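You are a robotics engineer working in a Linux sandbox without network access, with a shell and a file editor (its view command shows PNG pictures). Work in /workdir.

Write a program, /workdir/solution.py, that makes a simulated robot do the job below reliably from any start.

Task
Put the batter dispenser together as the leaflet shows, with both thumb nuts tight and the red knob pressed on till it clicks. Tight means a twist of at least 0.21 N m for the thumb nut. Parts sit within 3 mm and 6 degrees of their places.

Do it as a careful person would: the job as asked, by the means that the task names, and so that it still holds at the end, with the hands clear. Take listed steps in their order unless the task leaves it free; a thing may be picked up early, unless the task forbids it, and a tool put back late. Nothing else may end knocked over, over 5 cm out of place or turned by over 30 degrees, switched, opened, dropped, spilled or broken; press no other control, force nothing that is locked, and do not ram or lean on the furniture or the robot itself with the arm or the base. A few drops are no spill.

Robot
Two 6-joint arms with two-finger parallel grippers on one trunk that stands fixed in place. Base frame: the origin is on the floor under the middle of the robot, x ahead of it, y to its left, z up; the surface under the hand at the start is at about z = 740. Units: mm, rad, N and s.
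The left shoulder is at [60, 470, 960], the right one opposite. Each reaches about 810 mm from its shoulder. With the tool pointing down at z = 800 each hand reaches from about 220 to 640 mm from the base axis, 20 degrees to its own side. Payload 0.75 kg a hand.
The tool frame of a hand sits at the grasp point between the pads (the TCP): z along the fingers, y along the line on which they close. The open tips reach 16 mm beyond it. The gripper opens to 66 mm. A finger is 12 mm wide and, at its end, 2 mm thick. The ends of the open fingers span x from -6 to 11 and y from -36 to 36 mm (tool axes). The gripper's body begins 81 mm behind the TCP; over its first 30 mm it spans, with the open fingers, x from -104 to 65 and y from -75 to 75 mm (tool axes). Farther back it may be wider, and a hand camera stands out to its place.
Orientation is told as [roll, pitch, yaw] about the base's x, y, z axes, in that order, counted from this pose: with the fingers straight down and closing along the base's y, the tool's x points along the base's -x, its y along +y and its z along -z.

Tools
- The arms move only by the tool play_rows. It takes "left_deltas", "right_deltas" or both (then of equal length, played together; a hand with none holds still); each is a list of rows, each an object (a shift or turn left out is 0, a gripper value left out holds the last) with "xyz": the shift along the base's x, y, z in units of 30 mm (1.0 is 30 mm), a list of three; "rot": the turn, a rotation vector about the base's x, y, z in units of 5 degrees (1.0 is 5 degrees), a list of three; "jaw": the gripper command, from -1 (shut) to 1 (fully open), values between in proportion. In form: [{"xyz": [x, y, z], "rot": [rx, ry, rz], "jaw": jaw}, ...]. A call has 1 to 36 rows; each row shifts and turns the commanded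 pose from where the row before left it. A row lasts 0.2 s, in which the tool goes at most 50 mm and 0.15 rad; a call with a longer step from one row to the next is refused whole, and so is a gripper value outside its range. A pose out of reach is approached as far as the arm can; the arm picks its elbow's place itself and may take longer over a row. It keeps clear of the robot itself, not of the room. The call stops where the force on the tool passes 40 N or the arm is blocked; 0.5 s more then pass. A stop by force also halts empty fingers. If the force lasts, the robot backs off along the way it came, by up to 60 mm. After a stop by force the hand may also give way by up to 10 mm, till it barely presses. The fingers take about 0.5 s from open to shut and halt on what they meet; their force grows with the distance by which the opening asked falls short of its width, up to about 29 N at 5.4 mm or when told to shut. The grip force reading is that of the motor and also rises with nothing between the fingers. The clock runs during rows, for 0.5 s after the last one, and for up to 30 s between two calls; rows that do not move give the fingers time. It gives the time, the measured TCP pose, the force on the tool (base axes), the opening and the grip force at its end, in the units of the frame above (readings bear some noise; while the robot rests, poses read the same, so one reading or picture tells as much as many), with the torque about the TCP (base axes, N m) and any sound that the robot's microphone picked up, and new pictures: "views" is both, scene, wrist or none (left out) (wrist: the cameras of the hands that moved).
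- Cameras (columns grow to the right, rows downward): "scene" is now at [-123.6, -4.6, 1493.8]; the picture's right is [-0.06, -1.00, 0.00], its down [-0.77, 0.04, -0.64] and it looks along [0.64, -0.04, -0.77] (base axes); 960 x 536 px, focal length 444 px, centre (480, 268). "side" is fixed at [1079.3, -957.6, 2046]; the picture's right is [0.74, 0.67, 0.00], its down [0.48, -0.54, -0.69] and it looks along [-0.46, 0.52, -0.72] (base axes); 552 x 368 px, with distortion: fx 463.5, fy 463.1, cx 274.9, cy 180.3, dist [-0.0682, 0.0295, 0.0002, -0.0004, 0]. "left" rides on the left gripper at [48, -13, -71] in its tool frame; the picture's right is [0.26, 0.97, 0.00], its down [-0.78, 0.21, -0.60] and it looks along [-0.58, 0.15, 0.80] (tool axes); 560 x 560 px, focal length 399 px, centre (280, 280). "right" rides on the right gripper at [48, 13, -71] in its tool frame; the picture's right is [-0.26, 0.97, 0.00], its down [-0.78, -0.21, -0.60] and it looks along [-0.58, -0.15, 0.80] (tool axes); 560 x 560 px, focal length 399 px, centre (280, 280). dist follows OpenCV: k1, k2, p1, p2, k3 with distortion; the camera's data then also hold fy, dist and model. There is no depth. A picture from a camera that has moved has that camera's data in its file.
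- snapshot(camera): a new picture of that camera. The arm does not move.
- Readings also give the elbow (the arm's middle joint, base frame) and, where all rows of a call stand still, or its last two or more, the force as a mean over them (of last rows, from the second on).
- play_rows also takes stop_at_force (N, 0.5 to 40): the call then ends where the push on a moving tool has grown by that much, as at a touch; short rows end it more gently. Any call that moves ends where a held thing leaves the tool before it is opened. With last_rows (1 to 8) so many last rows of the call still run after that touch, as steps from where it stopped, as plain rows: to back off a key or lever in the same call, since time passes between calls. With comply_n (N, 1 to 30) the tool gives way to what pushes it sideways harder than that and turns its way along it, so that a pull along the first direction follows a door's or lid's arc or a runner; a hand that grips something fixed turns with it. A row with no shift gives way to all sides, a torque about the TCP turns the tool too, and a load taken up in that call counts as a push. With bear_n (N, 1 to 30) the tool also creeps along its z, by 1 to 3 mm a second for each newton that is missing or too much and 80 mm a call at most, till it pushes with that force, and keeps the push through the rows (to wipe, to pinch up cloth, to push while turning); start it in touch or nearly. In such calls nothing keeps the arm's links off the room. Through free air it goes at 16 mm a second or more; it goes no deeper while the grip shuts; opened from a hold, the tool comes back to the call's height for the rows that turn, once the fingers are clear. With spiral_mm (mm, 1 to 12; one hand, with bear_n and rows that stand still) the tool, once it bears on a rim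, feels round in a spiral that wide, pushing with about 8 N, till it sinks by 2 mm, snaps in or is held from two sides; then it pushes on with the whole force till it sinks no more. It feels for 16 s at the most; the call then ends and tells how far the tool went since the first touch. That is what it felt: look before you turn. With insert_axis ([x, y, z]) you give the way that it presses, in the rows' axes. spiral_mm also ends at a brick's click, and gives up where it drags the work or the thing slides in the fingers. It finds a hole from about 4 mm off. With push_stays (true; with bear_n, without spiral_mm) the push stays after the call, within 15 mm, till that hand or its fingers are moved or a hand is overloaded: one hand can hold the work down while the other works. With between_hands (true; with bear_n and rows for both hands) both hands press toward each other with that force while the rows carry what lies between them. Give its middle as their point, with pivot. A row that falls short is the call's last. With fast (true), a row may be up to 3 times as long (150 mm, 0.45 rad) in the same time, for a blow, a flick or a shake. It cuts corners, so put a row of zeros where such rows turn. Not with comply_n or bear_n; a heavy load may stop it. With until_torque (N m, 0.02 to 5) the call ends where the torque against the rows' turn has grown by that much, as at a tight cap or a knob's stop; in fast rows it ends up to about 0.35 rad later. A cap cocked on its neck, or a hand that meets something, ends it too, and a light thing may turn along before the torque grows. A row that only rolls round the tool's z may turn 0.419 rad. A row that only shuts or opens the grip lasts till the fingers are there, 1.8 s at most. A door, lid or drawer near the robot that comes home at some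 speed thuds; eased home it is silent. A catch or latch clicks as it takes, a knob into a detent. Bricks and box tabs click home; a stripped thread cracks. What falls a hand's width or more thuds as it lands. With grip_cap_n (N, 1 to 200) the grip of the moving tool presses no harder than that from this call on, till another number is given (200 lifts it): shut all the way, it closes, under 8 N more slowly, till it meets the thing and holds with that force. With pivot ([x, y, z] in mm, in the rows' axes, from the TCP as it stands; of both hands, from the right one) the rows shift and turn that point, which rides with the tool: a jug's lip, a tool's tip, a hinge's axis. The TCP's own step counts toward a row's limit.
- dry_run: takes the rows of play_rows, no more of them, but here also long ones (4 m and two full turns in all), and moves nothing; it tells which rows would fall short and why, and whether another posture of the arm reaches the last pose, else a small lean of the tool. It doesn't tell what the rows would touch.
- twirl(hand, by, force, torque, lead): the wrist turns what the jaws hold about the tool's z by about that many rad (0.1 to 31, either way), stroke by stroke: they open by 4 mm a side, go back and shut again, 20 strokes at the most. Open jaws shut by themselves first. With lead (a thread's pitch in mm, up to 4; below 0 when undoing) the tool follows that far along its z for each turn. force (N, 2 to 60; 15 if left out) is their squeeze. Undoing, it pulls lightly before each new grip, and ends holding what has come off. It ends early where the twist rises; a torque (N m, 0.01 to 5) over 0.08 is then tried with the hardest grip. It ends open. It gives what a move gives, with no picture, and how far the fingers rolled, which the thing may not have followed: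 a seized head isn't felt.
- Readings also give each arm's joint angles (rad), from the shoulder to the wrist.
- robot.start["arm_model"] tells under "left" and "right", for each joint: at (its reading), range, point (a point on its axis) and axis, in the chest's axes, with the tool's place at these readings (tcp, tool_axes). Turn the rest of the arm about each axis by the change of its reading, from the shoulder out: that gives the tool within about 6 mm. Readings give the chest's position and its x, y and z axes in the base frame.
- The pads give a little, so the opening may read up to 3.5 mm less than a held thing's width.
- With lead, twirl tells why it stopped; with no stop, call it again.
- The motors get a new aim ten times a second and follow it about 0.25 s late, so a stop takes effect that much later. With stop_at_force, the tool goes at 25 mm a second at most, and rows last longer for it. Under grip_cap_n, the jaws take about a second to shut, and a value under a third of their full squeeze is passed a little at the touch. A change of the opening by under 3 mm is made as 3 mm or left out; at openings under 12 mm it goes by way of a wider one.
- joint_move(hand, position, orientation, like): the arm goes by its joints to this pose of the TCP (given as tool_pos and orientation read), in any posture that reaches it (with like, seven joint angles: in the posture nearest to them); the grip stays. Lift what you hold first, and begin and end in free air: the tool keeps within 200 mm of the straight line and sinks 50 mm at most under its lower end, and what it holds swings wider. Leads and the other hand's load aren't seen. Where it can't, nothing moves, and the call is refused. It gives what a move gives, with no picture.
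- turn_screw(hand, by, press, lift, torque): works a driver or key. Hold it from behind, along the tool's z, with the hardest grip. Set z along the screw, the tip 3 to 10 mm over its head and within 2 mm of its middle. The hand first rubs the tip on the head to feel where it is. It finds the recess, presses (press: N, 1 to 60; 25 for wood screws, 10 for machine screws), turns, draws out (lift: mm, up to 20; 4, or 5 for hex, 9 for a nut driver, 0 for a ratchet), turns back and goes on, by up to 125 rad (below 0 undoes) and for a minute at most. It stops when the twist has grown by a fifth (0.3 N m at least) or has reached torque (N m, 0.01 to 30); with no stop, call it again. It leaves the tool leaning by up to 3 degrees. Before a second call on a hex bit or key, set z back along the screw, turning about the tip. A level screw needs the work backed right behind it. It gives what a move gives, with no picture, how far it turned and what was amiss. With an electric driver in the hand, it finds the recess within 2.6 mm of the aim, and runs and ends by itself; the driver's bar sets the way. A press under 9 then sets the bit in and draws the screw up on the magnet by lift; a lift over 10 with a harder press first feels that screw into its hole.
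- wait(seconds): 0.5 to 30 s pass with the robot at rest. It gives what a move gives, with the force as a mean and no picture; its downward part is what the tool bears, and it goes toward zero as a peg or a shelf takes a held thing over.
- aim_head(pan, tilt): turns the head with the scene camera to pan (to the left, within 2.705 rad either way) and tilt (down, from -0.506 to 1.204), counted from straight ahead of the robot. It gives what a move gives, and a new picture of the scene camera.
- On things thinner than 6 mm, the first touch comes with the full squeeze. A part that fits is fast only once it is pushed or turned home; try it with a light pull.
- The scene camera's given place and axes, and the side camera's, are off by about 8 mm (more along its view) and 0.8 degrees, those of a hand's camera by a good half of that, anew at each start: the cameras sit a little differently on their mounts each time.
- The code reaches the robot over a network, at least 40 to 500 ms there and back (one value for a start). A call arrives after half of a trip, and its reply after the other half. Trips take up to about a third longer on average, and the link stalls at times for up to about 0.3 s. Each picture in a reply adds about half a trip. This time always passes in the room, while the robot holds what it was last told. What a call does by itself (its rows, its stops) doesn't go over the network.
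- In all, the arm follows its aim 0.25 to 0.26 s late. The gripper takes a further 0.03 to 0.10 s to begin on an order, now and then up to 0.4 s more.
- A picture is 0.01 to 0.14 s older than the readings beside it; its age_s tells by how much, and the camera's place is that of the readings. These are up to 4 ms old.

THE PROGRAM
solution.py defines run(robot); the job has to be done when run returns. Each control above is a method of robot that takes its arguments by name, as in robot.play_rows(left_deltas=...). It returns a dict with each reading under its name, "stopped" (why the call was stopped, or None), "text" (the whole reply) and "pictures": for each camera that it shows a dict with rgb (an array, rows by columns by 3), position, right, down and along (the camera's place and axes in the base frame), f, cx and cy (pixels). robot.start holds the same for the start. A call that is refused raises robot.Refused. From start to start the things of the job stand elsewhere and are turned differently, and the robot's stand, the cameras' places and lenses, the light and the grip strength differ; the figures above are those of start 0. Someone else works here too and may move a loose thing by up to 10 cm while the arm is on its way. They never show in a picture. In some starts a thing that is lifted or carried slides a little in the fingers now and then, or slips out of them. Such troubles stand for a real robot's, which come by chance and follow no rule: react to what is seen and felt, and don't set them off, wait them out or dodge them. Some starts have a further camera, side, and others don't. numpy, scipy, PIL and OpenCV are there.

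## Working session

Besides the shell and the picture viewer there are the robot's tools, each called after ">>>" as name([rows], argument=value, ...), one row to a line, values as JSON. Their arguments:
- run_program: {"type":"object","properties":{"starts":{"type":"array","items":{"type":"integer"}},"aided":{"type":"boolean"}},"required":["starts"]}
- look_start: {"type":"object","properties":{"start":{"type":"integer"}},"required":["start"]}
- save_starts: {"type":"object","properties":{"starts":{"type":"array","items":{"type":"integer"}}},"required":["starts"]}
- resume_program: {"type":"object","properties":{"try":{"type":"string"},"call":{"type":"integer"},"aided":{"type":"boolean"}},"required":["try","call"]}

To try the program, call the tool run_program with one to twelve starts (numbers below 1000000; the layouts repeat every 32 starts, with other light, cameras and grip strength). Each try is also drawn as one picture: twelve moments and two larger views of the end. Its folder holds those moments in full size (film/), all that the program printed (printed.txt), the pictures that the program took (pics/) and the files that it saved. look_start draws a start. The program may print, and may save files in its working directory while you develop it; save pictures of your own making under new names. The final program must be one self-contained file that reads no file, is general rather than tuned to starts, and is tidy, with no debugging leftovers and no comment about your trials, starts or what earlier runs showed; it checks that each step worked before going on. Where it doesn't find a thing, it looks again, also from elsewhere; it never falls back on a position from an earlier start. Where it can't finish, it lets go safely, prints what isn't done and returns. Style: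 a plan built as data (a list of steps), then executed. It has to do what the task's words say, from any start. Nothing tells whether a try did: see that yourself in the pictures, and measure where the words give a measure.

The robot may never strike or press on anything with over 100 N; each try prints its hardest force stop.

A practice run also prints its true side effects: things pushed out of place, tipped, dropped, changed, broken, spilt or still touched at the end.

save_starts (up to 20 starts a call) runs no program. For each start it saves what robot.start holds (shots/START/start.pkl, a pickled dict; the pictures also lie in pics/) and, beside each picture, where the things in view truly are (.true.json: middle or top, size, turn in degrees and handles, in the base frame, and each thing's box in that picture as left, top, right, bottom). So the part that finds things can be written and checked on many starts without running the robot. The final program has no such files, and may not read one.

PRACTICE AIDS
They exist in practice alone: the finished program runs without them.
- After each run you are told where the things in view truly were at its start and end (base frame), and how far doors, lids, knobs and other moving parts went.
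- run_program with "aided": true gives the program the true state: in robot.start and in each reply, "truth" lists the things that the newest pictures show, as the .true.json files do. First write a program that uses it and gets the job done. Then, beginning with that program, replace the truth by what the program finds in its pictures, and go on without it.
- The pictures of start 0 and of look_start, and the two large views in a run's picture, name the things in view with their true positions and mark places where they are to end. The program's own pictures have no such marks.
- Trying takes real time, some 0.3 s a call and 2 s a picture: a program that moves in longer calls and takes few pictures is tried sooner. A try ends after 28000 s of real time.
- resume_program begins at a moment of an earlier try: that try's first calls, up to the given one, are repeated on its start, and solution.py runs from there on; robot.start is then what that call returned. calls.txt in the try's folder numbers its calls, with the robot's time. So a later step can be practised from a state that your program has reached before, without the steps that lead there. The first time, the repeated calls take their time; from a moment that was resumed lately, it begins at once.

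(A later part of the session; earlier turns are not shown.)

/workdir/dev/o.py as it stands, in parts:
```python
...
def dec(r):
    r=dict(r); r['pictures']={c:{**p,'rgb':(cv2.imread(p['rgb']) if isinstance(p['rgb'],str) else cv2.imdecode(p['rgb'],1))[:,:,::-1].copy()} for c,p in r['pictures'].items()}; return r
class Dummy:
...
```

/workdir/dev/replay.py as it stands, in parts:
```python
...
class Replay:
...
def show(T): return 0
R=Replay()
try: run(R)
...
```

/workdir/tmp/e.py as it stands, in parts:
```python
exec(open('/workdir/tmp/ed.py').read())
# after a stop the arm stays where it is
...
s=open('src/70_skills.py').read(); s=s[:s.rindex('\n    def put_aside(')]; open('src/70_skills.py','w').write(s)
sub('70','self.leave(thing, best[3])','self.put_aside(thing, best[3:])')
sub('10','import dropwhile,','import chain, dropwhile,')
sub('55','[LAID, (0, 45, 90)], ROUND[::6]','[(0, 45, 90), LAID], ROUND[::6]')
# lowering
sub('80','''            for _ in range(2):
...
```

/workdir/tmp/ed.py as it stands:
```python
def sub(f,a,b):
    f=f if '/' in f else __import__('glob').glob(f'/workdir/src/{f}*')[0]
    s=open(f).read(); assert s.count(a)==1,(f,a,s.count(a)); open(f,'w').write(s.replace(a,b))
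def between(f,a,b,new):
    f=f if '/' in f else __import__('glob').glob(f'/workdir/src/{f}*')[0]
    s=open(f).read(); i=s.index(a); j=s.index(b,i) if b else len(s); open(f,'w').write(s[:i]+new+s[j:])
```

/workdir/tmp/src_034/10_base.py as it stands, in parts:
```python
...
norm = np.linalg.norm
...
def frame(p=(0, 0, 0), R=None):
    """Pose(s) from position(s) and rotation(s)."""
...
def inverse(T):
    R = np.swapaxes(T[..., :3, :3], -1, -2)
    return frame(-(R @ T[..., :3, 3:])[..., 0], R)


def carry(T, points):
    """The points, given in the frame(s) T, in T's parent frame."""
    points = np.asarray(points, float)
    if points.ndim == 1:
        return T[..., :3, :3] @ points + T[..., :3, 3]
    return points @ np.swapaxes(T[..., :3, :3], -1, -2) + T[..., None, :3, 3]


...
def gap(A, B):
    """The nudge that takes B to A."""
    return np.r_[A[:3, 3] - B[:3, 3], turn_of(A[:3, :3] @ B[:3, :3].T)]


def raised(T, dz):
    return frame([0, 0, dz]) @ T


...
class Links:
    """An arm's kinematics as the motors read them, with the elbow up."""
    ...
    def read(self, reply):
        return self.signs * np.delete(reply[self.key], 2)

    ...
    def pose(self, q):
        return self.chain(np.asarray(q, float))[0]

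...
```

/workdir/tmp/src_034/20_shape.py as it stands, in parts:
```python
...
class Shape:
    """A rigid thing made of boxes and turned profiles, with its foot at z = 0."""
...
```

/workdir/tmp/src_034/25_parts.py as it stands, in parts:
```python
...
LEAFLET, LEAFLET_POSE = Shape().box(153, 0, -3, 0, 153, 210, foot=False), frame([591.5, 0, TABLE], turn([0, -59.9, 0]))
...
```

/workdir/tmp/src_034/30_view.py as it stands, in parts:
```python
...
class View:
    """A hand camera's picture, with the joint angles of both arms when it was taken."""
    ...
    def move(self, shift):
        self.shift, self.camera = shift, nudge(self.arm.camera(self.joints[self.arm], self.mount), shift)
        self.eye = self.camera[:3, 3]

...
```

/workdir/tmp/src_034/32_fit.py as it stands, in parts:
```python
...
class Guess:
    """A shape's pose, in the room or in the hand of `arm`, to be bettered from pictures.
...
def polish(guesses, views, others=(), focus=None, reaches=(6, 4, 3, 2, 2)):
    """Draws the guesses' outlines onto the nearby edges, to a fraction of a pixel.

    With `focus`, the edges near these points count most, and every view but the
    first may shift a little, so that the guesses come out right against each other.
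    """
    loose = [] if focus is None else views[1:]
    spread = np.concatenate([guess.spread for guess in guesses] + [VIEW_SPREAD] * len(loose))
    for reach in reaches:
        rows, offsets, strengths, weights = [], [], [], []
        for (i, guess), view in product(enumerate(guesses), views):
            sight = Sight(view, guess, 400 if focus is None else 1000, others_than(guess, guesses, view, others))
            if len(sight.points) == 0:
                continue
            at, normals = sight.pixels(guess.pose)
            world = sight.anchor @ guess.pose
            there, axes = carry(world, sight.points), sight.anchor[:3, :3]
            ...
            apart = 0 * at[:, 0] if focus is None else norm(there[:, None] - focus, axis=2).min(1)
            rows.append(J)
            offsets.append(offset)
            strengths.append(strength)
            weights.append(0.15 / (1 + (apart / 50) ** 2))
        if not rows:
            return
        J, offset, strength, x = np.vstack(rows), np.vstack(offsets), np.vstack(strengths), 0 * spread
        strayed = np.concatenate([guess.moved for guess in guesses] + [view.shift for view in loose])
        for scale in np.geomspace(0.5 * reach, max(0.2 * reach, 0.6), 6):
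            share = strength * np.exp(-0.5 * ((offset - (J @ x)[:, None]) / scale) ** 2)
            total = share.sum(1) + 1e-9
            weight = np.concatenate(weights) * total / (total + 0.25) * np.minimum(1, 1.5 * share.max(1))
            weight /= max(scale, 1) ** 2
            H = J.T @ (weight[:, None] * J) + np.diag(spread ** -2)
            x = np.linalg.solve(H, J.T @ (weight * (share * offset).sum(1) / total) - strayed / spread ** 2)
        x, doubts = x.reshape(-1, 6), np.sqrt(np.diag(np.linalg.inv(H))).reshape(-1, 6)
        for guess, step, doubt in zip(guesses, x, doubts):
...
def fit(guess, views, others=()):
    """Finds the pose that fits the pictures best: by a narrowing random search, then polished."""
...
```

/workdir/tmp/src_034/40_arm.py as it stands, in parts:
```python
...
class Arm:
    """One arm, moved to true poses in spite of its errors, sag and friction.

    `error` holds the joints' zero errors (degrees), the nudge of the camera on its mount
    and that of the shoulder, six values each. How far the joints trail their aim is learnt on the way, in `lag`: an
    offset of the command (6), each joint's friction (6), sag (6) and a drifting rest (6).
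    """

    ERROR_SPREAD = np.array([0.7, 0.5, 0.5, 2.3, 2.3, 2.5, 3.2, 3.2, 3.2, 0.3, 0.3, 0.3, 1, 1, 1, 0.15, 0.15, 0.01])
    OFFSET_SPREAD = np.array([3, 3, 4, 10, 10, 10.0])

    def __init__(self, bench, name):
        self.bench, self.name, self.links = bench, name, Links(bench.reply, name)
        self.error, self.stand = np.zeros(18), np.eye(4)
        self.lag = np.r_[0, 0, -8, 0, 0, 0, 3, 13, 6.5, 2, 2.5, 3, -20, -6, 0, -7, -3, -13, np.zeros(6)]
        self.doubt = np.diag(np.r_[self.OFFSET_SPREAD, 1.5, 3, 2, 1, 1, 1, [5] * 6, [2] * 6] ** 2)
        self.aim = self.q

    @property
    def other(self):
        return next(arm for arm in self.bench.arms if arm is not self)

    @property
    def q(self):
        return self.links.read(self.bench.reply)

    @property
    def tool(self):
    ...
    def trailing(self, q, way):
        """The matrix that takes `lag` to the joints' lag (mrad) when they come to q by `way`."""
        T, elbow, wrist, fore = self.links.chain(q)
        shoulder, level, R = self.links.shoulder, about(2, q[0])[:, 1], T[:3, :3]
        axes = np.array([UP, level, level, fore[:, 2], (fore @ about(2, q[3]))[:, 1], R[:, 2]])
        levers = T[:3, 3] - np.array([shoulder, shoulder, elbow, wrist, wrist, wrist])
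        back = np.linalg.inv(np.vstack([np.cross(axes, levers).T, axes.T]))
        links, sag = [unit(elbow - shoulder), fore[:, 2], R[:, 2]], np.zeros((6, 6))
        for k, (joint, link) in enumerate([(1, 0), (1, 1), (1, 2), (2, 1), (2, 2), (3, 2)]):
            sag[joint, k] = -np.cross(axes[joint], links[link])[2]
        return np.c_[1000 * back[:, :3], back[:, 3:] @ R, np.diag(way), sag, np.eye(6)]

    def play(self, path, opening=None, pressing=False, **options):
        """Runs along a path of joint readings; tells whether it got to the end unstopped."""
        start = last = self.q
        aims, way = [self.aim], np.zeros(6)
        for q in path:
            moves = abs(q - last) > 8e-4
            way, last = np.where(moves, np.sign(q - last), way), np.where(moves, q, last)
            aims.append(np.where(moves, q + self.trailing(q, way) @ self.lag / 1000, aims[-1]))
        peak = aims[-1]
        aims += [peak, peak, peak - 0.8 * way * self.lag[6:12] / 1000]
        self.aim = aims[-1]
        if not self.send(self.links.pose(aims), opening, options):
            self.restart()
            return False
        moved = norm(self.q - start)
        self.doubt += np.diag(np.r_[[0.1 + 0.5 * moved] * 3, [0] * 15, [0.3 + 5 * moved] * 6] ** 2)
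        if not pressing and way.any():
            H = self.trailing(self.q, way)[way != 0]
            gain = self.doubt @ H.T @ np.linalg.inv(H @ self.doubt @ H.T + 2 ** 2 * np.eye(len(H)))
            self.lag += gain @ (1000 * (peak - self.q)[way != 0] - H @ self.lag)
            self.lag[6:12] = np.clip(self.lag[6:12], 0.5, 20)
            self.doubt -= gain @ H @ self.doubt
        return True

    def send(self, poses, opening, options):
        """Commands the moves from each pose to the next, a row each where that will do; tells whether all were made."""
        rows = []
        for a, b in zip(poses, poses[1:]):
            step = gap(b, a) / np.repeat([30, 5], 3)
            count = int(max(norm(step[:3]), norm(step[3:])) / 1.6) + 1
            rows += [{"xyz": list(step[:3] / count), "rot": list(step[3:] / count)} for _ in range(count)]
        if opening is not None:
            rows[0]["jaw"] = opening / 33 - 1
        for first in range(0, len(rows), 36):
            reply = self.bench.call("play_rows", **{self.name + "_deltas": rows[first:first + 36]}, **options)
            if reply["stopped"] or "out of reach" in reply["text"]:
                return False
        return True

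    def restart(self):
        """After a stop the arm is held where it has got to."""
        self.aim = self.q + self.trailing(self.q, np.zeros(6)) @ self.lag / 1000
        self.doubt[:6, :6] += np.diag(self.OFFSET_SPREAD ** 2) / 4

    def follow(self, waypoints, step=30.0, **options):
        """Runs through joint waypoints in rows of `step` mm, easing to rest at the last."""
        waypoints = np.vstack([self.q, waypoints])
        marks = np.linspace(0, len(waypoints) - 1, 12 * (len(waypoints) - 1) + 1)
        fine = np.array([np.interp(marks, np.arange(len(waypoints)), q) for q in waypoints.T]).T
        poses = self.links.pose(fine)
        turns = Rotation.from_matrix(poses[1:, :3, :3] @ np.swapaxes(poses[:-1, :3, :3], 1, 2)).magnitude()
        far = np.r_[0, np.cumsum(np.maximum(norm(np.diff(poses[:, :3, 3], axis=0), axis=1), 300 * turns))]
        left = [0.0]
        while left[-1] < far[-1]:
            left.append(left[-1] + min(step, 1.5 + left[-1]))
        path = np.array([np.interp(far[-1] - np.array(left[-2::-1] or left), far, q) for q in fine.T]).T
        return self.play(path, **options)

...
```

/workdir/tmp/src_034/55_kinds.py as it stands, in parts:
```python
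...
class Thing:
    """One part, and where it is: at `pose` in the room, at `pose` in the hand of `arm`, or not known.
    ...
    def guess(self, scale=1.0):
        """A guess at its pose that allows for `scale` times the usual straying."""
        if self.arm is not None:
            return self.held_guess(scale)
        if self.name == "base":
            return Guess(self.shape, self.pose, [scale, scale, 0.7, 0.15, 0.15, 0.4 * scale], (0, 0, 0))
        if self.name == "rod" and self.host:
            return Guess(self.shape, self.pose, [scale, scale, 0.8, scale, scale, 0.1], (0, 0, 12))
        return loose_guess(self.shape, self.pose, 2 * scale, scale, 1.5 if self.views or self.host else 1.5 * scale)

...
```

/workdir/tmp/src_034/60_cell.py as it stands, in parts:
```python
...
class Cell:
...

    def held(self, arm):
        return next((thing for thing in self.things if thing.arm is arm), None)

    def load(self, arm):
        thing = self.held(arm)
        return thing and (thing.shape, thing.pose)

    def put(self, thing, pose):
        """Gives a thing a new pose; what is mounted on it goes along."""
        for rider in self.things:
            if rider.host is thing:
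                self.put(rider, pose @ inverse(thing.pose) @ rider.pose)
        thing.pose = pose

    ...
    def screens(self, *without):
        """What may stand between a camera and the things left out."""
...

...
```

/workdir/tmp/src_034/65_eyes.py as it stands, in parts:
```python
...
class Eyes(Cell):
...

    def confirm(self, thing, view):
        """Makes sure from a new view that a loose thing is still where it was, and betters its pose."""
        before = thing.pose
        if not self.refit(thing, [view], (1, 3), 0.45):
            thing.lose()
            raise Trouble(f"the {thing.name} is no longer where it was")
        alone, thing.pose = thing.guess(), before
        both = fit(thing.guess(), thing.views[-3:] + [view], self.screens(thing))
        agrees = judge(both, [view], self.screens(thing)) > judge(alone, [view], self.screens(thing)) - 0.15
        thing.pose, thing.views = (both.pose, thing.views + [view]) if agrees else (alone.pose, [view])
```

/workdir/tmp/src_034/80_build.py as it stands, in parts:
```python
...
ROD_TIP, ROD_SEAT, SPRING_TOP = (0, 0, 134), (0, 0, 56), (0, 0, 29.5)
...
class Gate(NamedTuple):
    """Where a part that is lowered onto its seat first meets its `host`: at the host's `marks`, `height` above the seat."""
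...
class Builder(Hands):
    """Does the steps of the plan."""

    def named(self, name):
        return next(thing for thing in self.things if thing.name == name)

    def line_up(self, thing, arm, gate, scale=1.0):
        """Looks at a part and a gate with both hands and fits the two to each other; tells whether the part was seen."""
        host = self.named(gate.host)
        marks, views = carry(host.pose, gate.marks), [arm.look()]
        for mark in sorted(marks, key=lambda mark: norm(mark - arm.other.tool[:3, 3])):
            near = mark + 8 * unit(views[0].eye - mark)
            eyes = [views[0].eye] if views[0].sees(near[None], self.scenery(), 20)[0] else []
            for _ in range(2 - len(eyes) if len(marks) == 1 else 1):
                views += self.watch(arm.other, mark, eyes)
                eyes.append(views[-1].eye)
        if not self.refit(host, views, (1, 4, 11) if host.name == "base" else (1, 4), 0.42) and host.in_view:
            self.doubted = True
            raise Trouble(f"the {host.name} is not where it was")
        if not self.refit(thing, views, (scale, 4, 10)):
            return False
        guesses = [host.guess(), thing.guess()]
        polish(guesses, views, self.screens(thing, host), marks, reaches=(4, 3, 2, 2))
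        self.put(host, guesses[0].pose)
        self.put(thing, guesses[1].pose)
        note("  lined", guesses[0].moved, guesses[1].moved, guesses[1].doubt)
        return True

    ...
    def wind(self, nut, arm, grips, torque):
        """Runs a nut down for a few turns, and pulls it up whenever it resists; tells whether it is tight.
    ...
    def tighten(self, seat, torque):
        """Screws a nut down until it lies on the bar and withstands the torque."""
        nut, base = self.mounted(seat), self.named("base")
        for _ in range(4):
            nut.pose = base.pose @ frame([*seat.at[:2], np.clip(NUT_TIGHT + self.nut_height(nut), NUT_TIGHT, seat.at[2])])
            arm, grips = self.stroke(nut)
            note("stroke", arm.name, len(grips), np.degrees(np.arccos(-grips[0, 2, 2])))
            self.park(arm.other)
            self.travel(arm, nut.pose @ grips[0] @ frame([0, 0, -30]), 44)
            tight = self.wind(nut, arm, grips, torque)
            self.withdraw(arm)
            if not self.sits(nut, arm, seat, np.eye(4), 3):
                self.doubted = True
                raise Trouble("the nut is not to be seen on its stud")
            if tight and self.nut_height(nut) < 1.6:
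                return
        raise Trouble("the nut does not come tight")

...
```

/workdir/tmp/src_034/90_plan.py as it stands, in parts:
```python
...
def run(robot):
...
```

```bash
cd /workdir; cat > tmp/e1.py <<'E'
exec(open('/workdir/tmp/ed.py').read())
between('40','    `error` holds the joints','    @property\n    def other','''    `error` holds the joints' zero errors (degrees), the nudge of the camera on its mount and that
    of the shoulder, six values each. `aim` is the command that the joints are held to. How far they
    trail it is learnt on the way, in `lag`: each joint's friction (6) and sag (6). `doubt` is the covariance
    of these, of the aim's error as a nudge of the tool (6) and of what else each joint is off by (6).
    """

    ERROR_SPREAD = np.array([0.7, 0.5, 0.5, 2.3, 2.3, 2.5, 3.2, 3.2, 3.2, 0.3, 0.3, 0.3, 1, 1, 1, 0.15, 0.15, 0.01])

    def __init__(self, bench, name):
        self.bench, self.name, self.links = bench, name, Links(bench.reply, name)
        self.error, self.stand = np.zeros(18), np.eye(4)
        self.lag = np.array([3, 13, 6.5, 2, 2.5, 3, -20, -6, 0, -7, -3, -13])
        self.doubt = np.diag(np.r_[1.5, 3, 2, 1, 1, 1, [5] * 6, [0] * 6, [2] * 6] ** 2)
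        self.restart()

''')
sub('40','''"""The matrix that takes `lag` to the joints' lag (mrad) when they come to q by `way`."""''','''"""The matrix that takes the values told in `doubt` to the joints' lag (mrad) when they come to q by `way`."""''')
sub('40','np.c_[1000 * back[:, :3], back[:, 3:] @ R, np.diag(way), sag, np.eye(6)]','''np.c_[np.diag(way), sag, 1000 * back[:, :3], back[:, 3:] @ R, np.eye(6)]

    def aim_for(self, q, way):
        return q + self.trailing(q, way)[:, :12] @ self.lag / 1000''')
between('40','            aims.append(np.where(moves','    def send','''            aims.append(np.where(moves, self.aim_for(q, way), aims[-1]))
        peak = aims[-1]
        aims += [peak, peak, peak - 0.8 * way * self.lag[:6] / 1000]
        self.aim = aims[-1]
        if not self.send(self.links.pose(aims), opening, options):
            self.restart()
            return False
        moved = norm(self.q - start)
        self.doubt += np.diag(np.r_[[0] * 12, [0.1 + 0.5 * moved] * 3, [0] * 3, [0.3 + 3 * moved] * 6] ** 2)
        if not pressing and way.any():
            self.learn(peak, way)
        return True

    def learn(self, aim, way):
        """Betters `lag` and `aim` by where the joints have got to on their `way` to an aim, as a Kalman filter does."""
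        every = self.trailing(self.q, way)
        H = every[way != 0]
        gain = self.doubt @ H.T @ np.linalg.inv(H @ self.doubt @ H.T + 2 ** 2 * np.eye(len(H)))
        change = gain @ (1000 * (aim - self.aim_for(self.q, way)))[way != 0]
        self.lag, self.aim = self.lag + change[:12], self.aim - every[:, 12:] @ change[12:] / 1000
        self.lag[:6] = np.clip(self.lag[:6], 0.5, 20)
        self.doubt -= gain @ H @ self.doubt

''')
between('40','''        """After a stop the arm''','    def follow','''        """At the start, and after a stop, the arm is held about where it is."""
        self.aim = self.aim_for(self.q, np.zeros(6))
        self.doubt[12:18, 12:18] += np.diag(np.array([2.5, 2.5, 3, 8, 8, 8]) ** 2)

''')
E
python3 tmp/e1.py; sed -n 1,100p src/40_arm.py
```

```text
# ---------------------------------------------------------------- moving an arm

class Arm:
    """One arm, moved to true poses in spite of its errors, sag and friction.

    `error` holds the joints' zero errors (degrees), the nudge of the camera on its mount and that
    of the shoulder, six values each. `aim` is the command that the joints are held to. How far they
    trail it is learnt on the way, in `lag`: each joint's friction (6) and sag (6). `doubt` is the covariance
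    of these, of the aim's error as a nudge of the tool (6) and of what else each joint is off by (6).
    """

    ERROR_SPREAD = np.array([0.7, 0.5, 0.5, 2.3, 2.3, 2.5, 3.2, 3.2, 3.2, 0.3, 0.3, 0.3, 1, 1, 1, 0.15, 0.15, 0.01])

    def __init__(self, bench, name):
        self.bench, self.name, self.links = bench, name, Links(bench.reply, name)
        self.error, self.stand = np.zeros(18), np.eye(4)
        self.lag = np.array([3, 13, 6.5, 2, 2.5, 3, -20, -6, 0, -7, -3, -13])
        self.doubt = np.diag(np.r_[1.5, 3, 2, 1, 1, 1, [5] * 6, [0] * 6, [2] * 6] ** 2)
        self.restart()

    @property
    def other(self):
        return next(arm for arm in self.bench.arms if arm is not self)

    @property
    def q(self):
        return self.links.read(self.bench.reply)

    @property
    def tool(self):
        return self.place(self.q)

    @property
    def opening(self):
        return float(self.reading("gripper_width"))

    def reading(self, what):
        return np.array(self.bench.reply[f"{self.name}_{what}"])

    @property
    def root(self):
        return self.stand @ nudge(frame(self.links.shoulder), self.error[12:]) @ frame(-self.links.shoulder)

    @property
    def rest(self):
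        """Where the tool waits, out of the other arm's way."""
        side = np.sign(self.links.shoulder[1])
        return self.stand @ frame([290, 410 * side, 1030], pointing(-15 * side, 10))

    def place(self, q):
        """The tool's true pose at these joint readings."""
        return self.root @ self.links.pose(q + np.radians(self.error[:6]))

    def camera(self, q, mount):
        return self.place(q) @ nudge(mount, self.error[6:12])

    def joints(self, T):
        return self.links.joints(inverse(self.root) @ T) - np.radians(self.error[:6])

    def trailing(self, q, way):
        """The matrix that takes the values told in `doubt` to the joints' lag (mrad) when they come to q by `way`."""
        T, elbow, wrist, fore = self.links.chain(q)
        shoulder, level, R = self.links.shoulder, about(2, q[0])[:, 1], T[:3, :3]
        axes = np.array([UP, level, level, fore[:, 2], (fore @ about(2, q[3]))[:, 1], R[:, 2]])
        levers = T[:3, 3] - np.array([shoulder, shoulder, elbow, wrist, wrist, wrist])
        back = np.linalg.inv(np.vstack([np.cross(axes, levers).T, axes.T]))
        links, sag = [unit(elbow - shoulder), fore[:, 2], R[:, 2]], np.zeros((6, 6))
        for k, (joint, link) in enumerate([(1, 0), (1, 1), (1, 2), (2, 1), (2, 2), (3, 2)]):
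            sag[joint, k] = -np.cross(axes[joint], links[link])[2]
        return np.c_[np.diag(way), sag, 1000 * back[:, :3], back[:, 3:] @ R, np.eye(6)]

    def aim_for(self, q, way):
        return q + self.trailing(q, way)[:, :12] @ self.lag / 1000

    def play(self, path, opening=None, pressing=False, **options):
        """Runs along a path of joint readings; tells whether it got to the end unstopped."""
        start = last = self.q
        aims, way = [self.aim], np.zeros(6)
        for q in path:
            moves = abs(q - last) > 8e-4
            way, last = np.where(moves, np.sign(q - last), way), np.where(moves, q, last)
            aims.append(np.where(moves, self.aim_for(q, way), aims[-1]))
        peak = aims[-1]
        aims += [peak, peak, peak - 0.8 * way * self.lag[:6] / 1000]
        self.aim = aims[-1]
        if not self.send(self.links.pose(aims), opening, options):
            self.restart()
            return False
        moved = norm(self.q - start)
        self.doubt += np.diag(np.r_[[0] * 12, [0.1 + 0.5 * moved] * 3, [0] * 3, [0.3 + 3 * moved] * 6] ** 2)
        if not pressing and way.any():
            self.learn(peak, way)
        return True

    def learn(self, aim, way):
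        """Betters `lag` and `aim` by where the joints have got to on their `way` to an aim, as a Kalman filter does."""
        every = self.trailing(self.q, way)
        H = every[way != 0]
        gain = self.doubt @ H.T @ np.linalg.inv(H @ self.doubt @ H.T + 2 ** 2 * np.eye(len(H)))
        change = gain @ (1000 * (aim - self.aim_for(self.q, way)))[way != 0]
```

```bash
cd /workdir; tail -qn1 runs/034_*/printed.txt | cut -c1-100; cat > dev/lineups.py <<'E'
"""python3 dev/lineups.py RUN SRCDIR : replays a run and pickles the inputs of each line_up"""
src=open('/workdir/dev/replay.py').read()
exec(src[:src.index('R=Replay()')])
CASES=[]; SH={}
_look=Arm.look
def look(s): v=_look(s); v.n=R.i; return v
Arm.look=look
_refit=Builder.refit
def refit(s,thing,views,*a,**k):
    f=sys._getframe(1)
    if f.f_code.co_name=='line_up' and thing is f.f_locals['host']:
        l=f.f_locals
        for t in s.things: SH.setdefault(id(t.shape),t.shape)
        ix=lambda t:None if t is None else s.things.index(t)
        CASES.append(dict(n=[(v.n,v.arm.name) for v in views],gate=tuple(l['gate']),scale=l['scale'],thing=ix(l['thing']),by=sys._getframe(2).f_code.co_name,
            arms=[(a.error.copy(),a.stand.copy()) for a in s.arms],leaflet=s.backdrop[0][1],
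            things=[(t.name,id(t.shape),None if t.pose is None else t.pose.copy(),t.arm and t.arm.name,t.grip,ix(t.host),bool(t.views)) for t in s.things]))
    return _refit(s,thing,views,*a,**k)
Builder.refit=refit
R=Replay()
try: run(R)
except Done: pass
pickle.dump((CASES,{k:vars(s) for k,s in SH.items()}),open(f'/workdir/tmp/cases_{sys.argv[1]}.pkl','wb')); print(sys.argv[1],len(CASES),R.i,len(L))
E
(for s in 78 37 40 45 47; do python3 dev/lineups.py 034_start$s /workdir/tmp/src_034; done > tmp/lu1.txt 2>&1 &) ; (for s in 38 68 41 42 89; do python3 dev/lineups.py 034_start$s /workdir/tmp/src_034; done > tmp/lu2.txt 2>&1 &); python3 - <<'E'
import pickle
L=pickle.load(open('/workdir/runs/034_start78/log.pkl','rb'))
r=[r for r in L[500:] if r['pictures']][0]
for t in r['truth']: print(t)
E
```

```text
calls 907 cpu 251 MB 524 heard ['snap']
calls 1136 cpu 364 MB 556 heard ['snap']
calls 883 cpu 263 MB 614 heard ['snap']
calls 917 cpu 230 MB 431 heard ['snap']
calls 911 cpu 247 MB 520 heard ['snap']
calls 841 cpu 211 MB 470 heard ['snap']
calls 847 cpu 224 MB 457 heard ['snap']
calls 949 cpu 238 MB 421 heard ['snap']
calls 1177 cpu 337 MB 446 heard []
calls 867 cpu 247 MB 460 heard ['snap']
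{'name': 'dispenser base', 'centre': [511.0, 87.0, 759.0], 'size': [190.0, 110.0, 38.0], 'yaw': -138.0, 'tilt': 0, 'foot_top_z': [740.0, 778.0]}
{'name': 'drip catcher', 'centre': [513.0, 87.0, 767.0], 'size': [52.0, 52.0, 26.0], 'yaw': -61.0, 'tilt': 0, 'foot_top_z': [754.0, 780.0]}
{'name': 'square post', 'centre': [570.0, 139.0, 835.0], 'size': [12.0, 12.0, 163.0], 'yaw': 42.0, 'tilt': 0, 'foot_top_z': [754.0, 917.0]}
{'name': 'square post', 'centre': [453.0, 35.0, 835.0], 'size': [12.0, 12.0, 163.0], 'yaw': -138.0, 'tilt': 0, 'foot_top_z': [754.0, 917.0]}
{'name': 'batter funnel', 'centre': [511.0, 86.0, 846.0], 'size': [186.0, 107.0, 105.0], 'yaw': -138.0, 'tilt': 0, 'foot_top_z': [794.0, 899.0]}
{'name': 'valve rod', 'centre': [511.0, 86.0, 863.0], 'size': [28.0, 28.0, 134.0], 'yaw': -141.0, 'tilt': 0, 'foot_top_z': [796.0, 930.0]}
{'name': 'coil spring', 'centre': [511.0, 86.0, 883.0], 'size': [15.0, 15.0, 30.0], 'yaw': 21.0, 'tilt': 0, 'foot_top_z': [868.0, 898.0]}
{'name': 'portion ring', 'centre': [513.0, 85.0, 931.0], 'size': [27.0, 27.0, 18.0], 'yaw': 83.0, 'tilt': 2, 'foot_top_z': [921.0, 941.0]}
{'name': 'bridge bar', 'centre': [332.0, 68.0, 750.0], 'size': [186.0, 26.0, 8.0], 'yaw': -90.0, 'tilt': 30, 'foot_top_z': [740.0, 760.0]}
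{'name': 'thumb nut', 'centre': [331.0, 296.0, 756.0], 'size': [28.0, 28.0, 17.0], 'yaw': -99.0, 'tilt': 0, 'foot_top_z': [748.0, 765.0]}
{'name': 'thumb nut', 'centre': [422.0, 228.0, 756.0], 'size': [28.0, 28.0, 17.0], 'yaw': -25.0, 'tilt': 0, 'foot_top_z': [748.0, 765.0]}
{'name': 'lift knob', 'centre': [302.0, -121.0, 751.0], 'size': [30.0, 30.0, 23.0], 'yaw': -11.0, 'tilt': 0, 'foot_top_z': [740.0, 763.0]}
{'name': 'batter dispenser leaflet', 'centre': [741.0, 84.0, 873.0], 'size': [420.0, 193.0, 265.0], 'yaw': -90.0, 'tilt': 0, 'foot_top_z': [740.0, 1005.0]}
```

```bash
cd /workdir; cat > tmp/e2.py <<'E'
exec(open('/workdir/tmp/ed.py').read())
sub('80','''    def named(self, name):
        return next(thing for thing in self.things if thing.name == name)

''','')
sub('60','''    def held(self, arm):''','''    def named(self, name):
        return next(thing for thing in self.things if thing.name == name)

    def held(self, arm):''')
sub('65','''    def confirm(self, thing, view):''','''    def agree(self, views, near):
        """Puts the base where the first view shows it `near` a point, and shifts the other views till they do the same.

        This takes out the few mm by which the two arms' reckonings differ.
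        """
        base, shifts = self.named("base"), {}
        for view in views:
            guess = Guess(base.shape, base.pose, [3, 3, 3, 0.3, 0.3, 0.6], carry(inverse(base.pose), near))
            if fit(guess, [view], self.screens(base)).merit > 6:
                shifts[view] = guess.moved[:3]
            note("   agree", view.arm.name, guess.moved[:3], guess.score, guess.seen)
        own = shifts.pop(views[0], np.zeros(3))
        self.put(base, frame(own) @ base.pose)
        for view in views[1:] if shifts else []:
            view.move(np.r_[own - shifts.get(view, np.mean(list(shifts.values()), 0)), 0, 0, 0])

    def confirm(self, thing, view):''')
sub('80','''        if not self.refit(host, views, (1, 4, 11)''','''        self.agree(views, marks.mean(0))
        if not self.refit(host, views, (1, 4, 11)''')
sub('32','''    loose = [] if focus is None else views[1:]
''','''    loose = [] if focus is None else views[1:]
    firsts = [view.shift for view in loose]
''')
sub('32','[view.shift for view in loose])\n        for scale','[view.shift - first for view, first in zip(loose, firsts)])\n        for scale')
E
python3 tmp/e2.py; cat > dev/cases.py <<'E'
"""python3 dev/cases.py RUN [lo hi]: old and new line_up on logged cases"""
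exec(open('/workdir/dev/o.py').read())
np.set_printoptions(precision=1)
def shape(d): s=Shape(); vars(s).update(d); return s
NOTES=[]
def note(*w): NOTES.append(w)
TN={'base':'dispenser base','funnel':'batter funnel','bar':'bridge bar','cup':'drip catcher','post':'square post','rod':'valve rod','spring':'coil spring','ring':'portion ring','nut':'thumb nut','knob':'lift knob'}
def setup(L,SH,c):
    b=Builder(Dummy(dec(L[0]))); A={a.name:a for a in b.arms}
    for a,(e,s) in zip(b.arms,c['arms']): a.error,a.stand=e,s
    b.bench.reply={**b.bench.reply,**L[c['n'][-1][0]]}; b.backdrop=[(LEAFLET,c['leaflet'])]
    for n,k,p,a,g,h,vs in c['things']:
        t=Thing(n); t.shape,t.pose,t.arm,t.grip,t.views=SH[k],p,A.get(a),g,[0]*vs; b.things.append(t)
    for t,r in zip(b.things,c['things']): t.host=None if r[5] is None else b.things[r[5]]
    views=[]
    for n,h in c['n']: views.append(View(dec(L[n]),A[h])); views[-1].n=n
    return b,views
def go(L,SH,c,new):
    b,views=setup(L,SH,c); NOTES.clear(); it=iter(views[1:]); arm=views[0].arm
    arm.look=lambda:views[0]; b.watch=lambda *a:list(it)
    if not new: b.agree=lambda *a:None
    thing,gate=b.things[c['thing']],Gate(*c['gate']); p0=thing.pose
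    try: ok=b.line_up(thing,arm,gate,c['scale'])
    except Trouble: ok=None
    host=b.named(gate.host); sc=[w[5] for w in NOTES if w[0]=='refit']+[0]
    rel=carry(thing.world,[0,0,0])-carry(host.pose,gate.marks).mean(0)
    T={t['name']+str(i):t for n,h in c['n'] for i,t in enumerate(L[n]['truth'])}.values()
    def true(t):
        r=[np.array(x['centre']) for x in T if x['name']==TN[t.name]]; p=carry(inverse(b.arms[0].stand),t.centre)
        return min(r,key=lambda x:norm(x-p))-p if r else np.full(3,np.nan)
    return dict(ok=ok,host=sc[0],thing=sc[1],rel=rel,moved=gap(thing.pose,p0),err=true(host)-true(thing),agree=[w for w in NOTES if w[0]=='   agree'],name=thing.name,b=b,views=views)
def cases(run):
    L=load(run); C,SH=pickle.load(open(f'/workdir/tmp/cases_{run}.pkl','rb')); return L,{k:shape(v) for k,v in SH.items()},C
if __name__=='__main__':
    run=sys.argv[1]; L,SH,C=cases(run); lo,hi=map(int,sys.argv[2:4] or (0,9999)); out=[]
    for c in C:
        if lo<=c['n'][0][0]<=hi:
            o,n=go(L,SH,c,0),go(L,SH,c,1)
            for d in(o,n): d.pop('b'),d.pop('views')
            out.append((run,c['n'][0][0],c['by'],c['gate'][0],o,n))
            print(c['n'][0][0],n['name'],c['by'][:4],f"host {o['host']:.2f}>{n['host']:.2f} thing {o['thing']:.2f}>{n['thing']:.2f}",'drel',n['rel']-o['rel'],'err',o['err'],n['err'],'ag',*[f'{w[3]:.2f}/{w[4]}' for w in n['agree']],flush=True)
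    pickle.dump(out,open(f'/workdir/tmp/res_{run}.pkl','wb'))
E
sleep 420; cat tmp/lu?.txt
```

```text
Trying to stand the valve rod in the funnel: the base is not where it was.
Trying to put the red ring on the rod: the rod is not where it was.
Trying to lay the bar over the rod and the studs: the base is not where it was.
Trying to lay the bar over the rod and the studs: the bar has shifted.
Trying to lay the bar over the rod and the studs: the base is not where it was.
Trying to set the first thumb nut on: the base is not where it was.
Trying to tighten the first thumb nut: the nut is not to be seen on its stud.
Trying to tighten the first thumb nut: the base is not where it was.
Trying to tighten the first thumb nut: the base is not where it was.
Trying to tighten the first thumb nut: the fingers missed the nut.
Trying to tighten the first thumb nut: the fingers missed the nut.
Trying to tighten the first thumb nut: the fingers missed the nut.
Not done: tighten the first thumb nut; set the second thumb nut on; tighten the second thumb nut; set the red knob on the rod; press the knob till it clicks.
034_start78 57 1177 1178
Trying to set the red knob on the rod: the rod is not where it was.
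Trying to set the red knob on the rod: the rod is not where it was.
Trying to set the red knob on the rod: the rod is not where it was.
The dispenser is put together.
034_start38 51 1136 1137
```

```bash
cd /workdir; time python3 dev/cases.py 034_start78 2>&1 | cut -c1-170
```

```text
139 cup pass host 0.59>0.66 thing 0.48>0.58 drel [ 0.5 -1.  -0.6] err [-0.   0.3  1.5] [ 0.5 -0.7  0.9] ag 0.63/93 0.60/273 0.72/283
151 cup sits host 0.58>0.68 thing 0.59>0.64 drel [0.3 1.4 2.2] err [-0.2 -1.7 -1.9] [ 0.1 -0.2  0.3] ag 0.62/61 0.70/218
158 cup sits host 0.56>0.68 thing 0.68>0.74 drel [0.4 2.  1.5] err [-0.9 -1.6 -1.6] [-0.5  0.5 -0.1] ag 0.74/134 0.65/283
195 post pass host 0.61>0.66 thing 0.67>0.62 drel [1.8 0.8 1.7] err [-1.1 -1.4 -0.6] [ 0.7 -0.5  1.1] ag 0.60/43 0.60/163 0.68/242
209 post pass host 0.61>0.66 thing 0.66>0.55 drel [2.3 0.8 2.8] err [-2.  -1.8 -1.6] [ 0.2 -0.8  1.1] ag 0.59/41 0.68/239 0.58/158
222 post pass host 0.62>0.68 thing 0.66>0.60 drel [2.  0.6 1.1] err [-2.1 -1.4 -3.2] [-0.1 -0.5 -2.2] ag 0.63/25 0.59/154 0.69/238
236 post pass host 0.63>0.67 thing 0.64>0.61 drel [-0.8  0.1  1.8] err [-0.7 -1.4 -2. ] [-1.3 -1.4 -0.3] ag 0.54/20 0.70/240 0.60/162
247 post pass host 0.63>0.66 thing 0.57>0.64 drel [0.3 0.2 2.6] err [-1.6 -1.6 -1. ] [-1.2 -1.3  1.6] ag 0.59/19 0.61/162 0.67/232
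261 post sits host 0.59>0.65 thing 0.66>0.59 drel [2.2 0.7 0.2] err [-1.8 -0.8 -1.5] [ 0.1  0.1 -1.2] ag 0.64/41 0.67/221 0.56/156
268 post sits host 0.61>0.69 thing 0.72>0.73 drel [2.4 0.4 0.5] err [-2.6 -2.1 -1.4] [-0.5 -1.4 -0.9] ag 0.63/34 0.65/123 0.68/221
286 post pass host 0.59>0.65 thing 0.68>0.71 drel [0.2 0.5 0.5] err [-0.4  0.8 -1. ] [-0.1  1.1 -0.5] ag 0.71/108 0.55/145
295 post sits host 0.61>0.70 thing 0.55>0.59 drel [-0.5 -0.4  0.3] err [-1.   1.2 -0.8] [-1.2  0.7 -0.5] ag 0.75/103 0.52/136 0.72/258
303 post sits host 0.64>0.73 thing 0.54>0.68 drel [-0.2 -0.1  0.1] err [-0.6  0.6 -1.2] [-0.6  0.3 -1.1] ag 0.71/219 0.75/256 0.54/100
324 funnel pass host 0.62>0.67 thing 0.58>0.63 drel [-0.9 -0.  -0.5] err [1.1 0.  0.4] [ 0.2 -0.1 -0.1] ag 0.64/24 0.65/164
336 funnel sits host 0.60>0.60 thing 0.61>0.60 drel [ 0.2  0.  -0.4] err [0.6 1.1 0.1] [ 0.6  1.  -0.3] ag 0.45/16 0.60/124 0.47/40
343 funnel sits host 0.66>0.65 thing 0.62>0.64 drel [-0.1 -1.6 -0. ] err [1.  0.5 0.8] [ 1.  -1.   0.8] ag 0.59/55 0.62/137 0.63/137
358 rod pass host 0.54>0.58 thing 0.61>0.58 drel [0.3 0.3 0.2] err [0.4 1.6 0.1] [0.7 1.3 0.3] ag 0.00/0 0.53/133 0.58/112
369 rod sits host 0.40>0.57 thing 0.00>0.68 drel [0.4 1.5 0.5] err [ 1.   1.3 -0.3] [1.5 1.7 0.2] ag 0.52/59 0.56/129
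385 rod pass host 0.59>0.64 thing 0.52>0.57 drel [0.4 0.  0.3] err [ 0.2  1.2 -1.2] [ 0.6  1.2 -1. ] ag 0.00/0 0.64/109 0.63/181
392 rod pass host 0.59>0.63 thing 0.64>0.62 drel [ 0.3 -0.2  0.1] err [0.5 1.  0. ] [0.8 0.8 0.1] ag 0.00/0 0.60/130 0.62/104
405 rod sits host 0.44>0.63 thing 0.55>0.69 drel [ 0.8 -0.8 -2.3] err [-0.4  1.9  1.5] [ 0.6  0.5 -0.8] ag 0.63/67 0.58/123
410 rod sits host 0.47>0.61 thing 0.65>0.68 drel [-0.1  0.2 -1.7] err [-0.6  2.1  1.7] [ 0.1  1.1 -0. ] ag 0.51/54 0.62/131
425 spring pass host 0.42>0.67 thing 0.47>0.39 drel [-0.5  0.6 -0.1] err [ 1.6 -0.6  3. ] [0.2 0.2 2.9] ag 0.64/59 0.59/108 0.64/120
431 spring pass host 0.43>0.62 thing 0.53>0.49 drel [0.1 0.9 2. ] err [-1.9  0.8 -0.2] [0.5 0.4 2. ] ag 0.63/59 0.66/117 0.54/138
437 spring pass host 0.48>0.47 thing 0.48>0.57 drel [-0.6  0.6 -2.4] err [-1.2  1.1 -1.1] [ 0.4  0.3 -3.8] ag 0.66/62 0.44/107 0.63/118
451 spring sits host 0.49>0.52 thing 0.38>0.50 drel [-1.8  1.3  0.2] err [ 0.1  0.5 -1.9] [-1.   1.6 -1.7] ag 0.57/24 0.64/104
455 spring sits host 0.53>0.44 thing 0.64>0.75 drel [ 0.5 -1.  -0.7] err [-0.9  0.  -4.1] [-1.  -0.1 -4.8] ag 0.67/76 0.61/113
471 ring pass host 0.50>0.38 thing 0.48>0.00 drel [ 0.6 -2.2 -4.6] err [-0.5  1.1 -1.1] [ 0.  -0.9 -5.6] ag 0.58/60 0.58/107 0.63/112
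477 ring pass host 0.41>0.47 thing 0.00>0.71 drel [-0.1 -1.3 -3.7] err [ 0.2  1.4 -0.8] [ 0.1 -0.2 -4.5] ag 0.60/56 0.44/93 0.56/142
493 ring pass host 0.48>0.61 thing 0.60>0.61 drel [ 0.9  0.8 -0.7] err [-0.3 -1.4  0.9] [0.7 0.4 0.2] ag 0.51/59 0.65/221 0.59/112
505 ring pass host 0.61>0.65 thing 0.51>0.66 drel [-0.2  0.  -2.8] err [-0.2  0.   7. ] [ 0.5 -0.8  4.3] ag 0.50/44 0.62/117
510 ring pass host 0.57>0.57 thing 0.55>0.60 drel [-0.  -0.4 -1.9] err [0.7 0.5 6.2] [ 0.6 -0.2  4.4] ag 0.49/43 0.60/114 0.63/163
522 ring sits host 0.57>0.62 thing 0.52>0.60 drel [-0.1 -1.2 -0.1] err [0.3 1.5 1.6] [0.  0.5 1.5] ag 0.44/21 0.56/93
527 ring sits host 0.54>0.61 thing 0.63>0.83 drel [ 0.5 -1.1 -2.4] err [-0.9  1.6  2. ] [-0.2  0.2 -0.4] ag 0.56/81 0.61/89
543 bar pass host 0.48>0.47 thing 0.45>0.52 drel [-0.5  0.3 -0. ] err [ 2.5 -2.9  0. ] [ 1.4 -2.  -0. ] ag 0.39/30 0.60/100 0.60/114
551 bar pass host 0.52>0.57 thing 0.65>0.75 drel [-2.6  2.2 -0.4] err [ 2.4 -2.6  0.9] [ 0.4 -0.2  0.5] ag 0.64/34 0.62/116 0.59/112
561 bar pass host 0.41>0.51 thing 0.00>0.70 drel [-1.5  0.9  4.5] err [ 3.6 -2.  -5.3] [ 0.9 -1.1 -0.9] ag 0.30/29 0.50/92 0.56/49
581 bar pass host 0.45>0.53 thing 0.60>0.75 drel [-3.2 -0.5 -1.2] err [ 2.2 -0.7  1.2] [-0.5 -0.2  0. ] ag 0.63/36 0.59/109 0.56/102
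644 bar pass host 0.51>0.54 thing 0.56>0.75 drel [ 0.8 -2.2 -0.7] err [-1.7  0.6 -0.2] [-0.6  0.1 -0.9] ag 0.58/20 0.64/106 0.54/90
655 bar pass host 0.54>0.57 thing 0.74>0.77 drel [ 0.4 -2.5 -1. ] err [-1.2  4.3  1.3] [-0.9  1.8  0.3] ag 0.62/30 0.47/43 0.57/159
661 bar pass host 0.59>0.68 thing 0.65>0.68 drel [ 1. -1. -0.] err [-0.8  3.2  0.7] [0.2 2.  0.7] ag 0.60/31 0.69/75 0.49/55
674 bar sits host 0.40>0.52 thing 0.00>0.68 drel [-0.7 -1.3 -1.4] err [0.4 2.6 1.1] [-0.3  1.3 -0.3] ag 0.48/52 0.52/42 0.52/88
689 bar pass host 0.53>0.55 thing 0.70>0.69 drel [ 0.9  0.4 -0.1] err [-0.9  0.8  0.3] [0.1 1.3 0.1] ag 0.45/21 0.55/100 0.70/129
697 bar pass host 0.50>0.53 thing 0.72>0.77 drel [ 1.7  0.1 -0.4] err [-1.9  0.9  1.4] [-0.2  1.   1.1] ag 0.44/19 0.67/112 0.69/150
710 bar pass host 0.53>0.53 thing 0.57>0.60 drel [0.2 0.  0.1] err [-0.3 -0.   0.3] [0.  0.1 0.5] ag 0.36/14 0.68/102 0.59/96
722 bar pass host 0.51>0.68 thing 0.66>0.72 drel [ 0.3 -0.4  0.1] err [0.8 0.6 1.3] [1.2 0.2 1.4] ag 0.57/29 0.54/38 0.64/53
734 bar sits host 0.53>0.67 thing 0.72>0.72 drel [-0.1 -1.3 -0.7] err [-1.1  2.3  1.1] [-1.4  0.9  0.5] ag 0.67/42 0.57/66 0.64/148
743 bar sits host 0.56>0.70 thing 0.75>0.82 drel [ 0.5 -0.8 -0.7] err [-0.7  1.2  0.6] [-0.2  0.4 -0.1] ag 0.49/46 0.70/74 0.63/42
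763 nut pass host 0.36>0.62 thing 0.00>0.47 drel [1.  0.4 0.2] err [-0.   0.3 -0.8] [ 0.5  1.1 -0.6] ag 0.63/48 0.55/68
776 nut pass host 0.48>0.69 thing 0.48>0.56 drel [2.5 1.1 0.1] err [-1.6 -0.7  0.4] [0.5 0.7 0.5] ag 0.53/35 0.61/64 0.68/80
788 nut pass host 0.54>0.67 thing 0.39>0.40 drel [1.8 1.  0.6] err [-0.6 -0.2  0.2] [1.3 0.6 0.8] ag 0.52/35 0.52/60 0.71/80
802 nut sits host 0.54>0.62 thing 0.45>0.42 drel [0.7 0.6 0.1] err [-0.7 -0.9  0.2] [-0.  -0.4  0.2] ag 0.52/28 0.56/60 0.69/69
814 nut sits host 0.54>0.64 thing 0.53>0.53 drel [0.7 2.8 0.8] err [ 0.4 -2.5 -0.6] [ 1.3 -0.5  0.2] ag 0.54/23 0.66/69 0.57/60
881 nut sits host 0.57>0.60 thing 0.61>0.63 drel [ 0.  -0.   0.1] err [ 0.4 -2.7 -0.2] [ 0.4 -2.8 -0.1] ag 0.15/5 0.57/80 0.57/60
980 nut sits host 0.56>0.55 thing 0.53>0.57 drel [-0.6  1.4  1. ] err [-0.  -5.3 -1. ] [-0.5 -5.   0.1] ag 0.00/6 0.45/80 0.47/55
1036 nut sits host 0.41>0.64 thing 0.00>0.69 drel [ 0.4 -0.9 -0.3] err [ 1.1 -0.1  0.3] [ 1.6 -1.1 -0. ] ag 0.08/3 0.57/77 0.61/57
1092 nut sits host 0.36>0.59 thing 0.00>0.64 drel [ 0.3 -0.9 -0. ] err [ 0.4 -0.3  0.2] [ 0.6 -1.3  0.2] ag 0.51/12 0.55/79 0.61/54
real	5m20.324s
user	3m34.278s
sys	0m0.864s
```

```bash
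cd /workdir; cat > tmp/e3.py <<'E'
exec(open('/workdir/tmp/ed.py').read())
sub('55','''            return Guess(self.shape, self.pose, [scale, scale, 0.8, scale, scale, 0.1], (0, 0, 12))''','''            seated = raised(self.pose, carry(self.host.pose, ROD_SEAT)[2] - self.pose[2, 3])
            return Guess(self.shape, seated, [scale, scale, 0.8, scale, scale, 0.1], (0, 0, 12))''')
sub('80','''            tight = self.wind(''','''            self.refit(nut, [arm.look()], (1, 2), 0.45, 0.6)
            tight = self.wind(''')
E
python3 tmp/e3.py; grep -h "^034" tmp/lu?.txt; cat src/25_parts.py | sed -n 1,70p
```

```text
034_start78 57 1177 1178
034_start37 43 907 908
034_start38 51 1136 1137
034_start68 44 949 950
# ---------------------------------------------------------------- the kit

SPAN, RACK = 78.0, (310, -25, 750)


def base_shape():
    shape = Shape("teal").box(0, 0, 0, 14, 94.4, 54.2, foot=False).lathe([(31, 14), (31, 18.2), (27.6, 18.2), (27.6, 14)], hidden=(0, 3))
    for x in (-SPAN, SPAN):
        shape.box(x, 0, 14, 37.8, 11, 11).loop(x, 0, 37.8, 6.25, 6.25)
    return shape


def funnel_shape():
    shape = Shape().lathe([(11.5, 0), (11.5, 10), (55.3, 67.8), (55.3, 105), (53, 105), (53, 68), (13.1, 13.7), (7.9, 13.7)])
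    for x in (-SPAN, SPAN):
        shape.box(x * 73.5 / SPAN, 0, 97, 105, 19.5, 12.75).circle(x, 0, 105, 3.85)
    return shape


def bar_shape():
    shape = Shape("teal").box(0, 0, 0, 8, 93, 13)
    for x, radius in [(-SPAN, 3.6), (0, 4.85), (SPAN, 3.6)]:
        shape.circle(x, 0, 8, radius)
    return shape


def workplace_shape():
    shape = Shape().box(424.7, -232.2, 740, 748, 149.3, 82.1, foot=False).box(424.7, 182, 740, 748, 149.3, 82, foot=False)
    for y in (-195, -270):
        shape.box(530, y, 748, 767.3, 11.3, 11.3)
    return shape.lathe([(15.8, 748), (15.8, 759.3)], 435, -270)


def ground(spots):
    """The height of the table, or of a board on it, at these places."""
    x, y = spots[..., 0], spots[..., 1]
    return TABLE * (x > 226) + 8.0 * ((abs(x - 424.7) < 149.3) & ((abs(y + 232.2) < 82.1) | (abs(y - 182) < 82)))


def leaflet_points(front, right):
    """The leaflets' slanting plane, whose foot is at x = `front`, from y = `right` on to the left."""
    height, y = grid(np.arange(0, 272, 7), np.arange(right, 900, 8)).T
    prop = grid(np.arange(0, 160, 7), [right], np.arange(0, 272, 7))
    return np.vstack([np.c_[0.58 * height, y, height], prop[prop[:, 0] > 0.58 * prop[:, 2]]]) + [front, 0, TABLE]


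def unseen_points():
    """What the arms keep clear of until they have seen where things stand."""
    return np.vstack([grid(np.arange(200, 760, 12), np.arange(-500, 700, 12), [TABLE + 175]), leaflet_points(530, -600)])


def fixture_points(leaflet_edge):
    """The workplace, the leaflets behind it and the neighbouring kit, as points to keep clear of."""
    more = Shape().lathe([(27.3, 748), (27.3, 760.5), (12, 760.5)], 505, 185).lathe([(4, 748), (4, 760)], 435, -195)
    more.box(310, -65, 740, 750, 26, 5).box(310, 15, 740, 750, 26, 5).box(310, -25, 740, 746, 5, 40)
    more.box(425, 430, 740, 748, 150, 85).box(342, 420, 748, 770, 36, 64).lathe([(55, 748), (55, 823), (0, 823)], 510, 405)
    beyond = grid(np.arange(260, 600, 12), np.arange(540, 900, 12), [790])
    return np.vstack([WORKPLACE.skin, more.skin, beyond, leaflet_points(587, leaflet_edge)])


PLUG = [(0, 0), (4.8, 1.2), (8.6, 4.4), (10.5, 9), (10.7, 15), (9, 19.5), (4, 26.3)]
BASE, FUNNEL, BAR, WORKPLACE = base_shape(), funnel_shape(), bar_shape(), workplace_shape()
LEAFLET, LEAFLET_POSE = Shape().box(153, 0, -3, 0, 153, 210, foot=False), frame([591.5, 0, TABLE], turn([0, -59.9, 0]))
CUP = Shape().lathe([(0, 0.4), (26, 0.4), (26, 25.7), (23.1, 25.7), (23.1, 4.5), (0, 4.5)])
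POST = Shape().box(0, 0, 0, 137, 5.95, 5.95).lathe([(2.9, 137), (2.9, 161.8), (2, 163), (0, 163)], hidden=(1,))
ROD = Shape().lathe(PLUG + [(4, 68.5), (13.7, 68.5), (13.7, 72.3), (4, 72.3), (4, 132.5), (2.5, 134), (0, 134)], hidden=(7,))
SPRING = Shape().lathe([(6.9, 0.5), (6.9, 29.5), (5.3, 29.5)])
RING = Shape("red").lathe([(8.3, 0.3), (13.3, 0.3), (13.3, 17.7), (8.3, 17.7), (8.3, 0.3)], hidden=(4,))
NUT = Shape("dark").lathe([(3.3, 0), (7, 0), (7, 5.8), (13.7, 5.8), (13.7, 17), (3.3, 17), (3.3, 0)], hidden=(6,))
KNOB = Shape("red").lathe([(4, 0.3), (14.8, 0.3), (14.8, 16.6), (14.2, 18.2), (12.4, 19.9), (8.7, 21.9), (4, 22.8), (0, 23)])
```

```bash
cd /workdir; cat > tmp/rs.py <<'E'
import pickle,glob,numpy as np
np.set_printoptions(suppress=True,precision=2,linewidth=200)
R=[r for f in sorted(glob.glob('/workdir/tmp/res_*.pkl')) for r in pickle.load(open(f,'rb'))]
for name in dict.fromkeys(r[5]['name'] for r in R):
    rs=[r for r in R if r[5]['name']==name]; out=[]
    for k in(4,5):
        e=np.array([r[k]['err'] for r in rs]); xy=np.hypot(e[:,0],e[:,1])
        out.append(f"xy {np.nanmedian(xy):.2f} {np.nanpercentile(xy,90):.2f} {np.nanmax(xy):.1f} z {np.nanmedian(abs(e[:,2])):.2f} {np.nanmax(abs(e[:,2])):.1f} host {np.median([r[k]['host'] for r in rs]):.2f} {min(r[k]['host'] for r in rs):.2f} thing {np.median([r[k]['thing'] for r in rs]):.2f} {min(r[k]['thing'] for r in rs):.2f}")
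    print(f'{name:7}',len(rs),*out,sep=' | ')
import sys
if len(sys.argv)>1:
  for r in R:
    o,n=r[4],r[5]
    if np.hypot(*n['err'][:2])>float(sys.argv[1]) or n['host']<.47 or n['thing']<.38: print(r[0][4:],r[1],r[2][:4],n['name'],r[3],f"host {o['host']:.2f}>{n['host']:.2f} thing {o['thing']:.2f}>{n['thing']:.2f}",o['err'].round(1),n['err'].round(1),*[f'{w[3]:.2f}/{w[4]}' for w in n['agree']])
E
(while pgrep -f lineups.py >/dev/null; do sleep 5; done; (for s in 78 37 40 45 47; do python3 dev/cases.py 034_start$s; done > tmp/c1.txt 2>&1) & (for s in 38 68 41 42 89; do python3 dev/cases.py 034_start$s; done > tmp/c2.txt 2>&1); wait; python3 tmp/rs.py 2.3)
```

```text
Still running in the background as job /tmp/bash_jobs.1000/2524421bbab4 (pid 11943).
```

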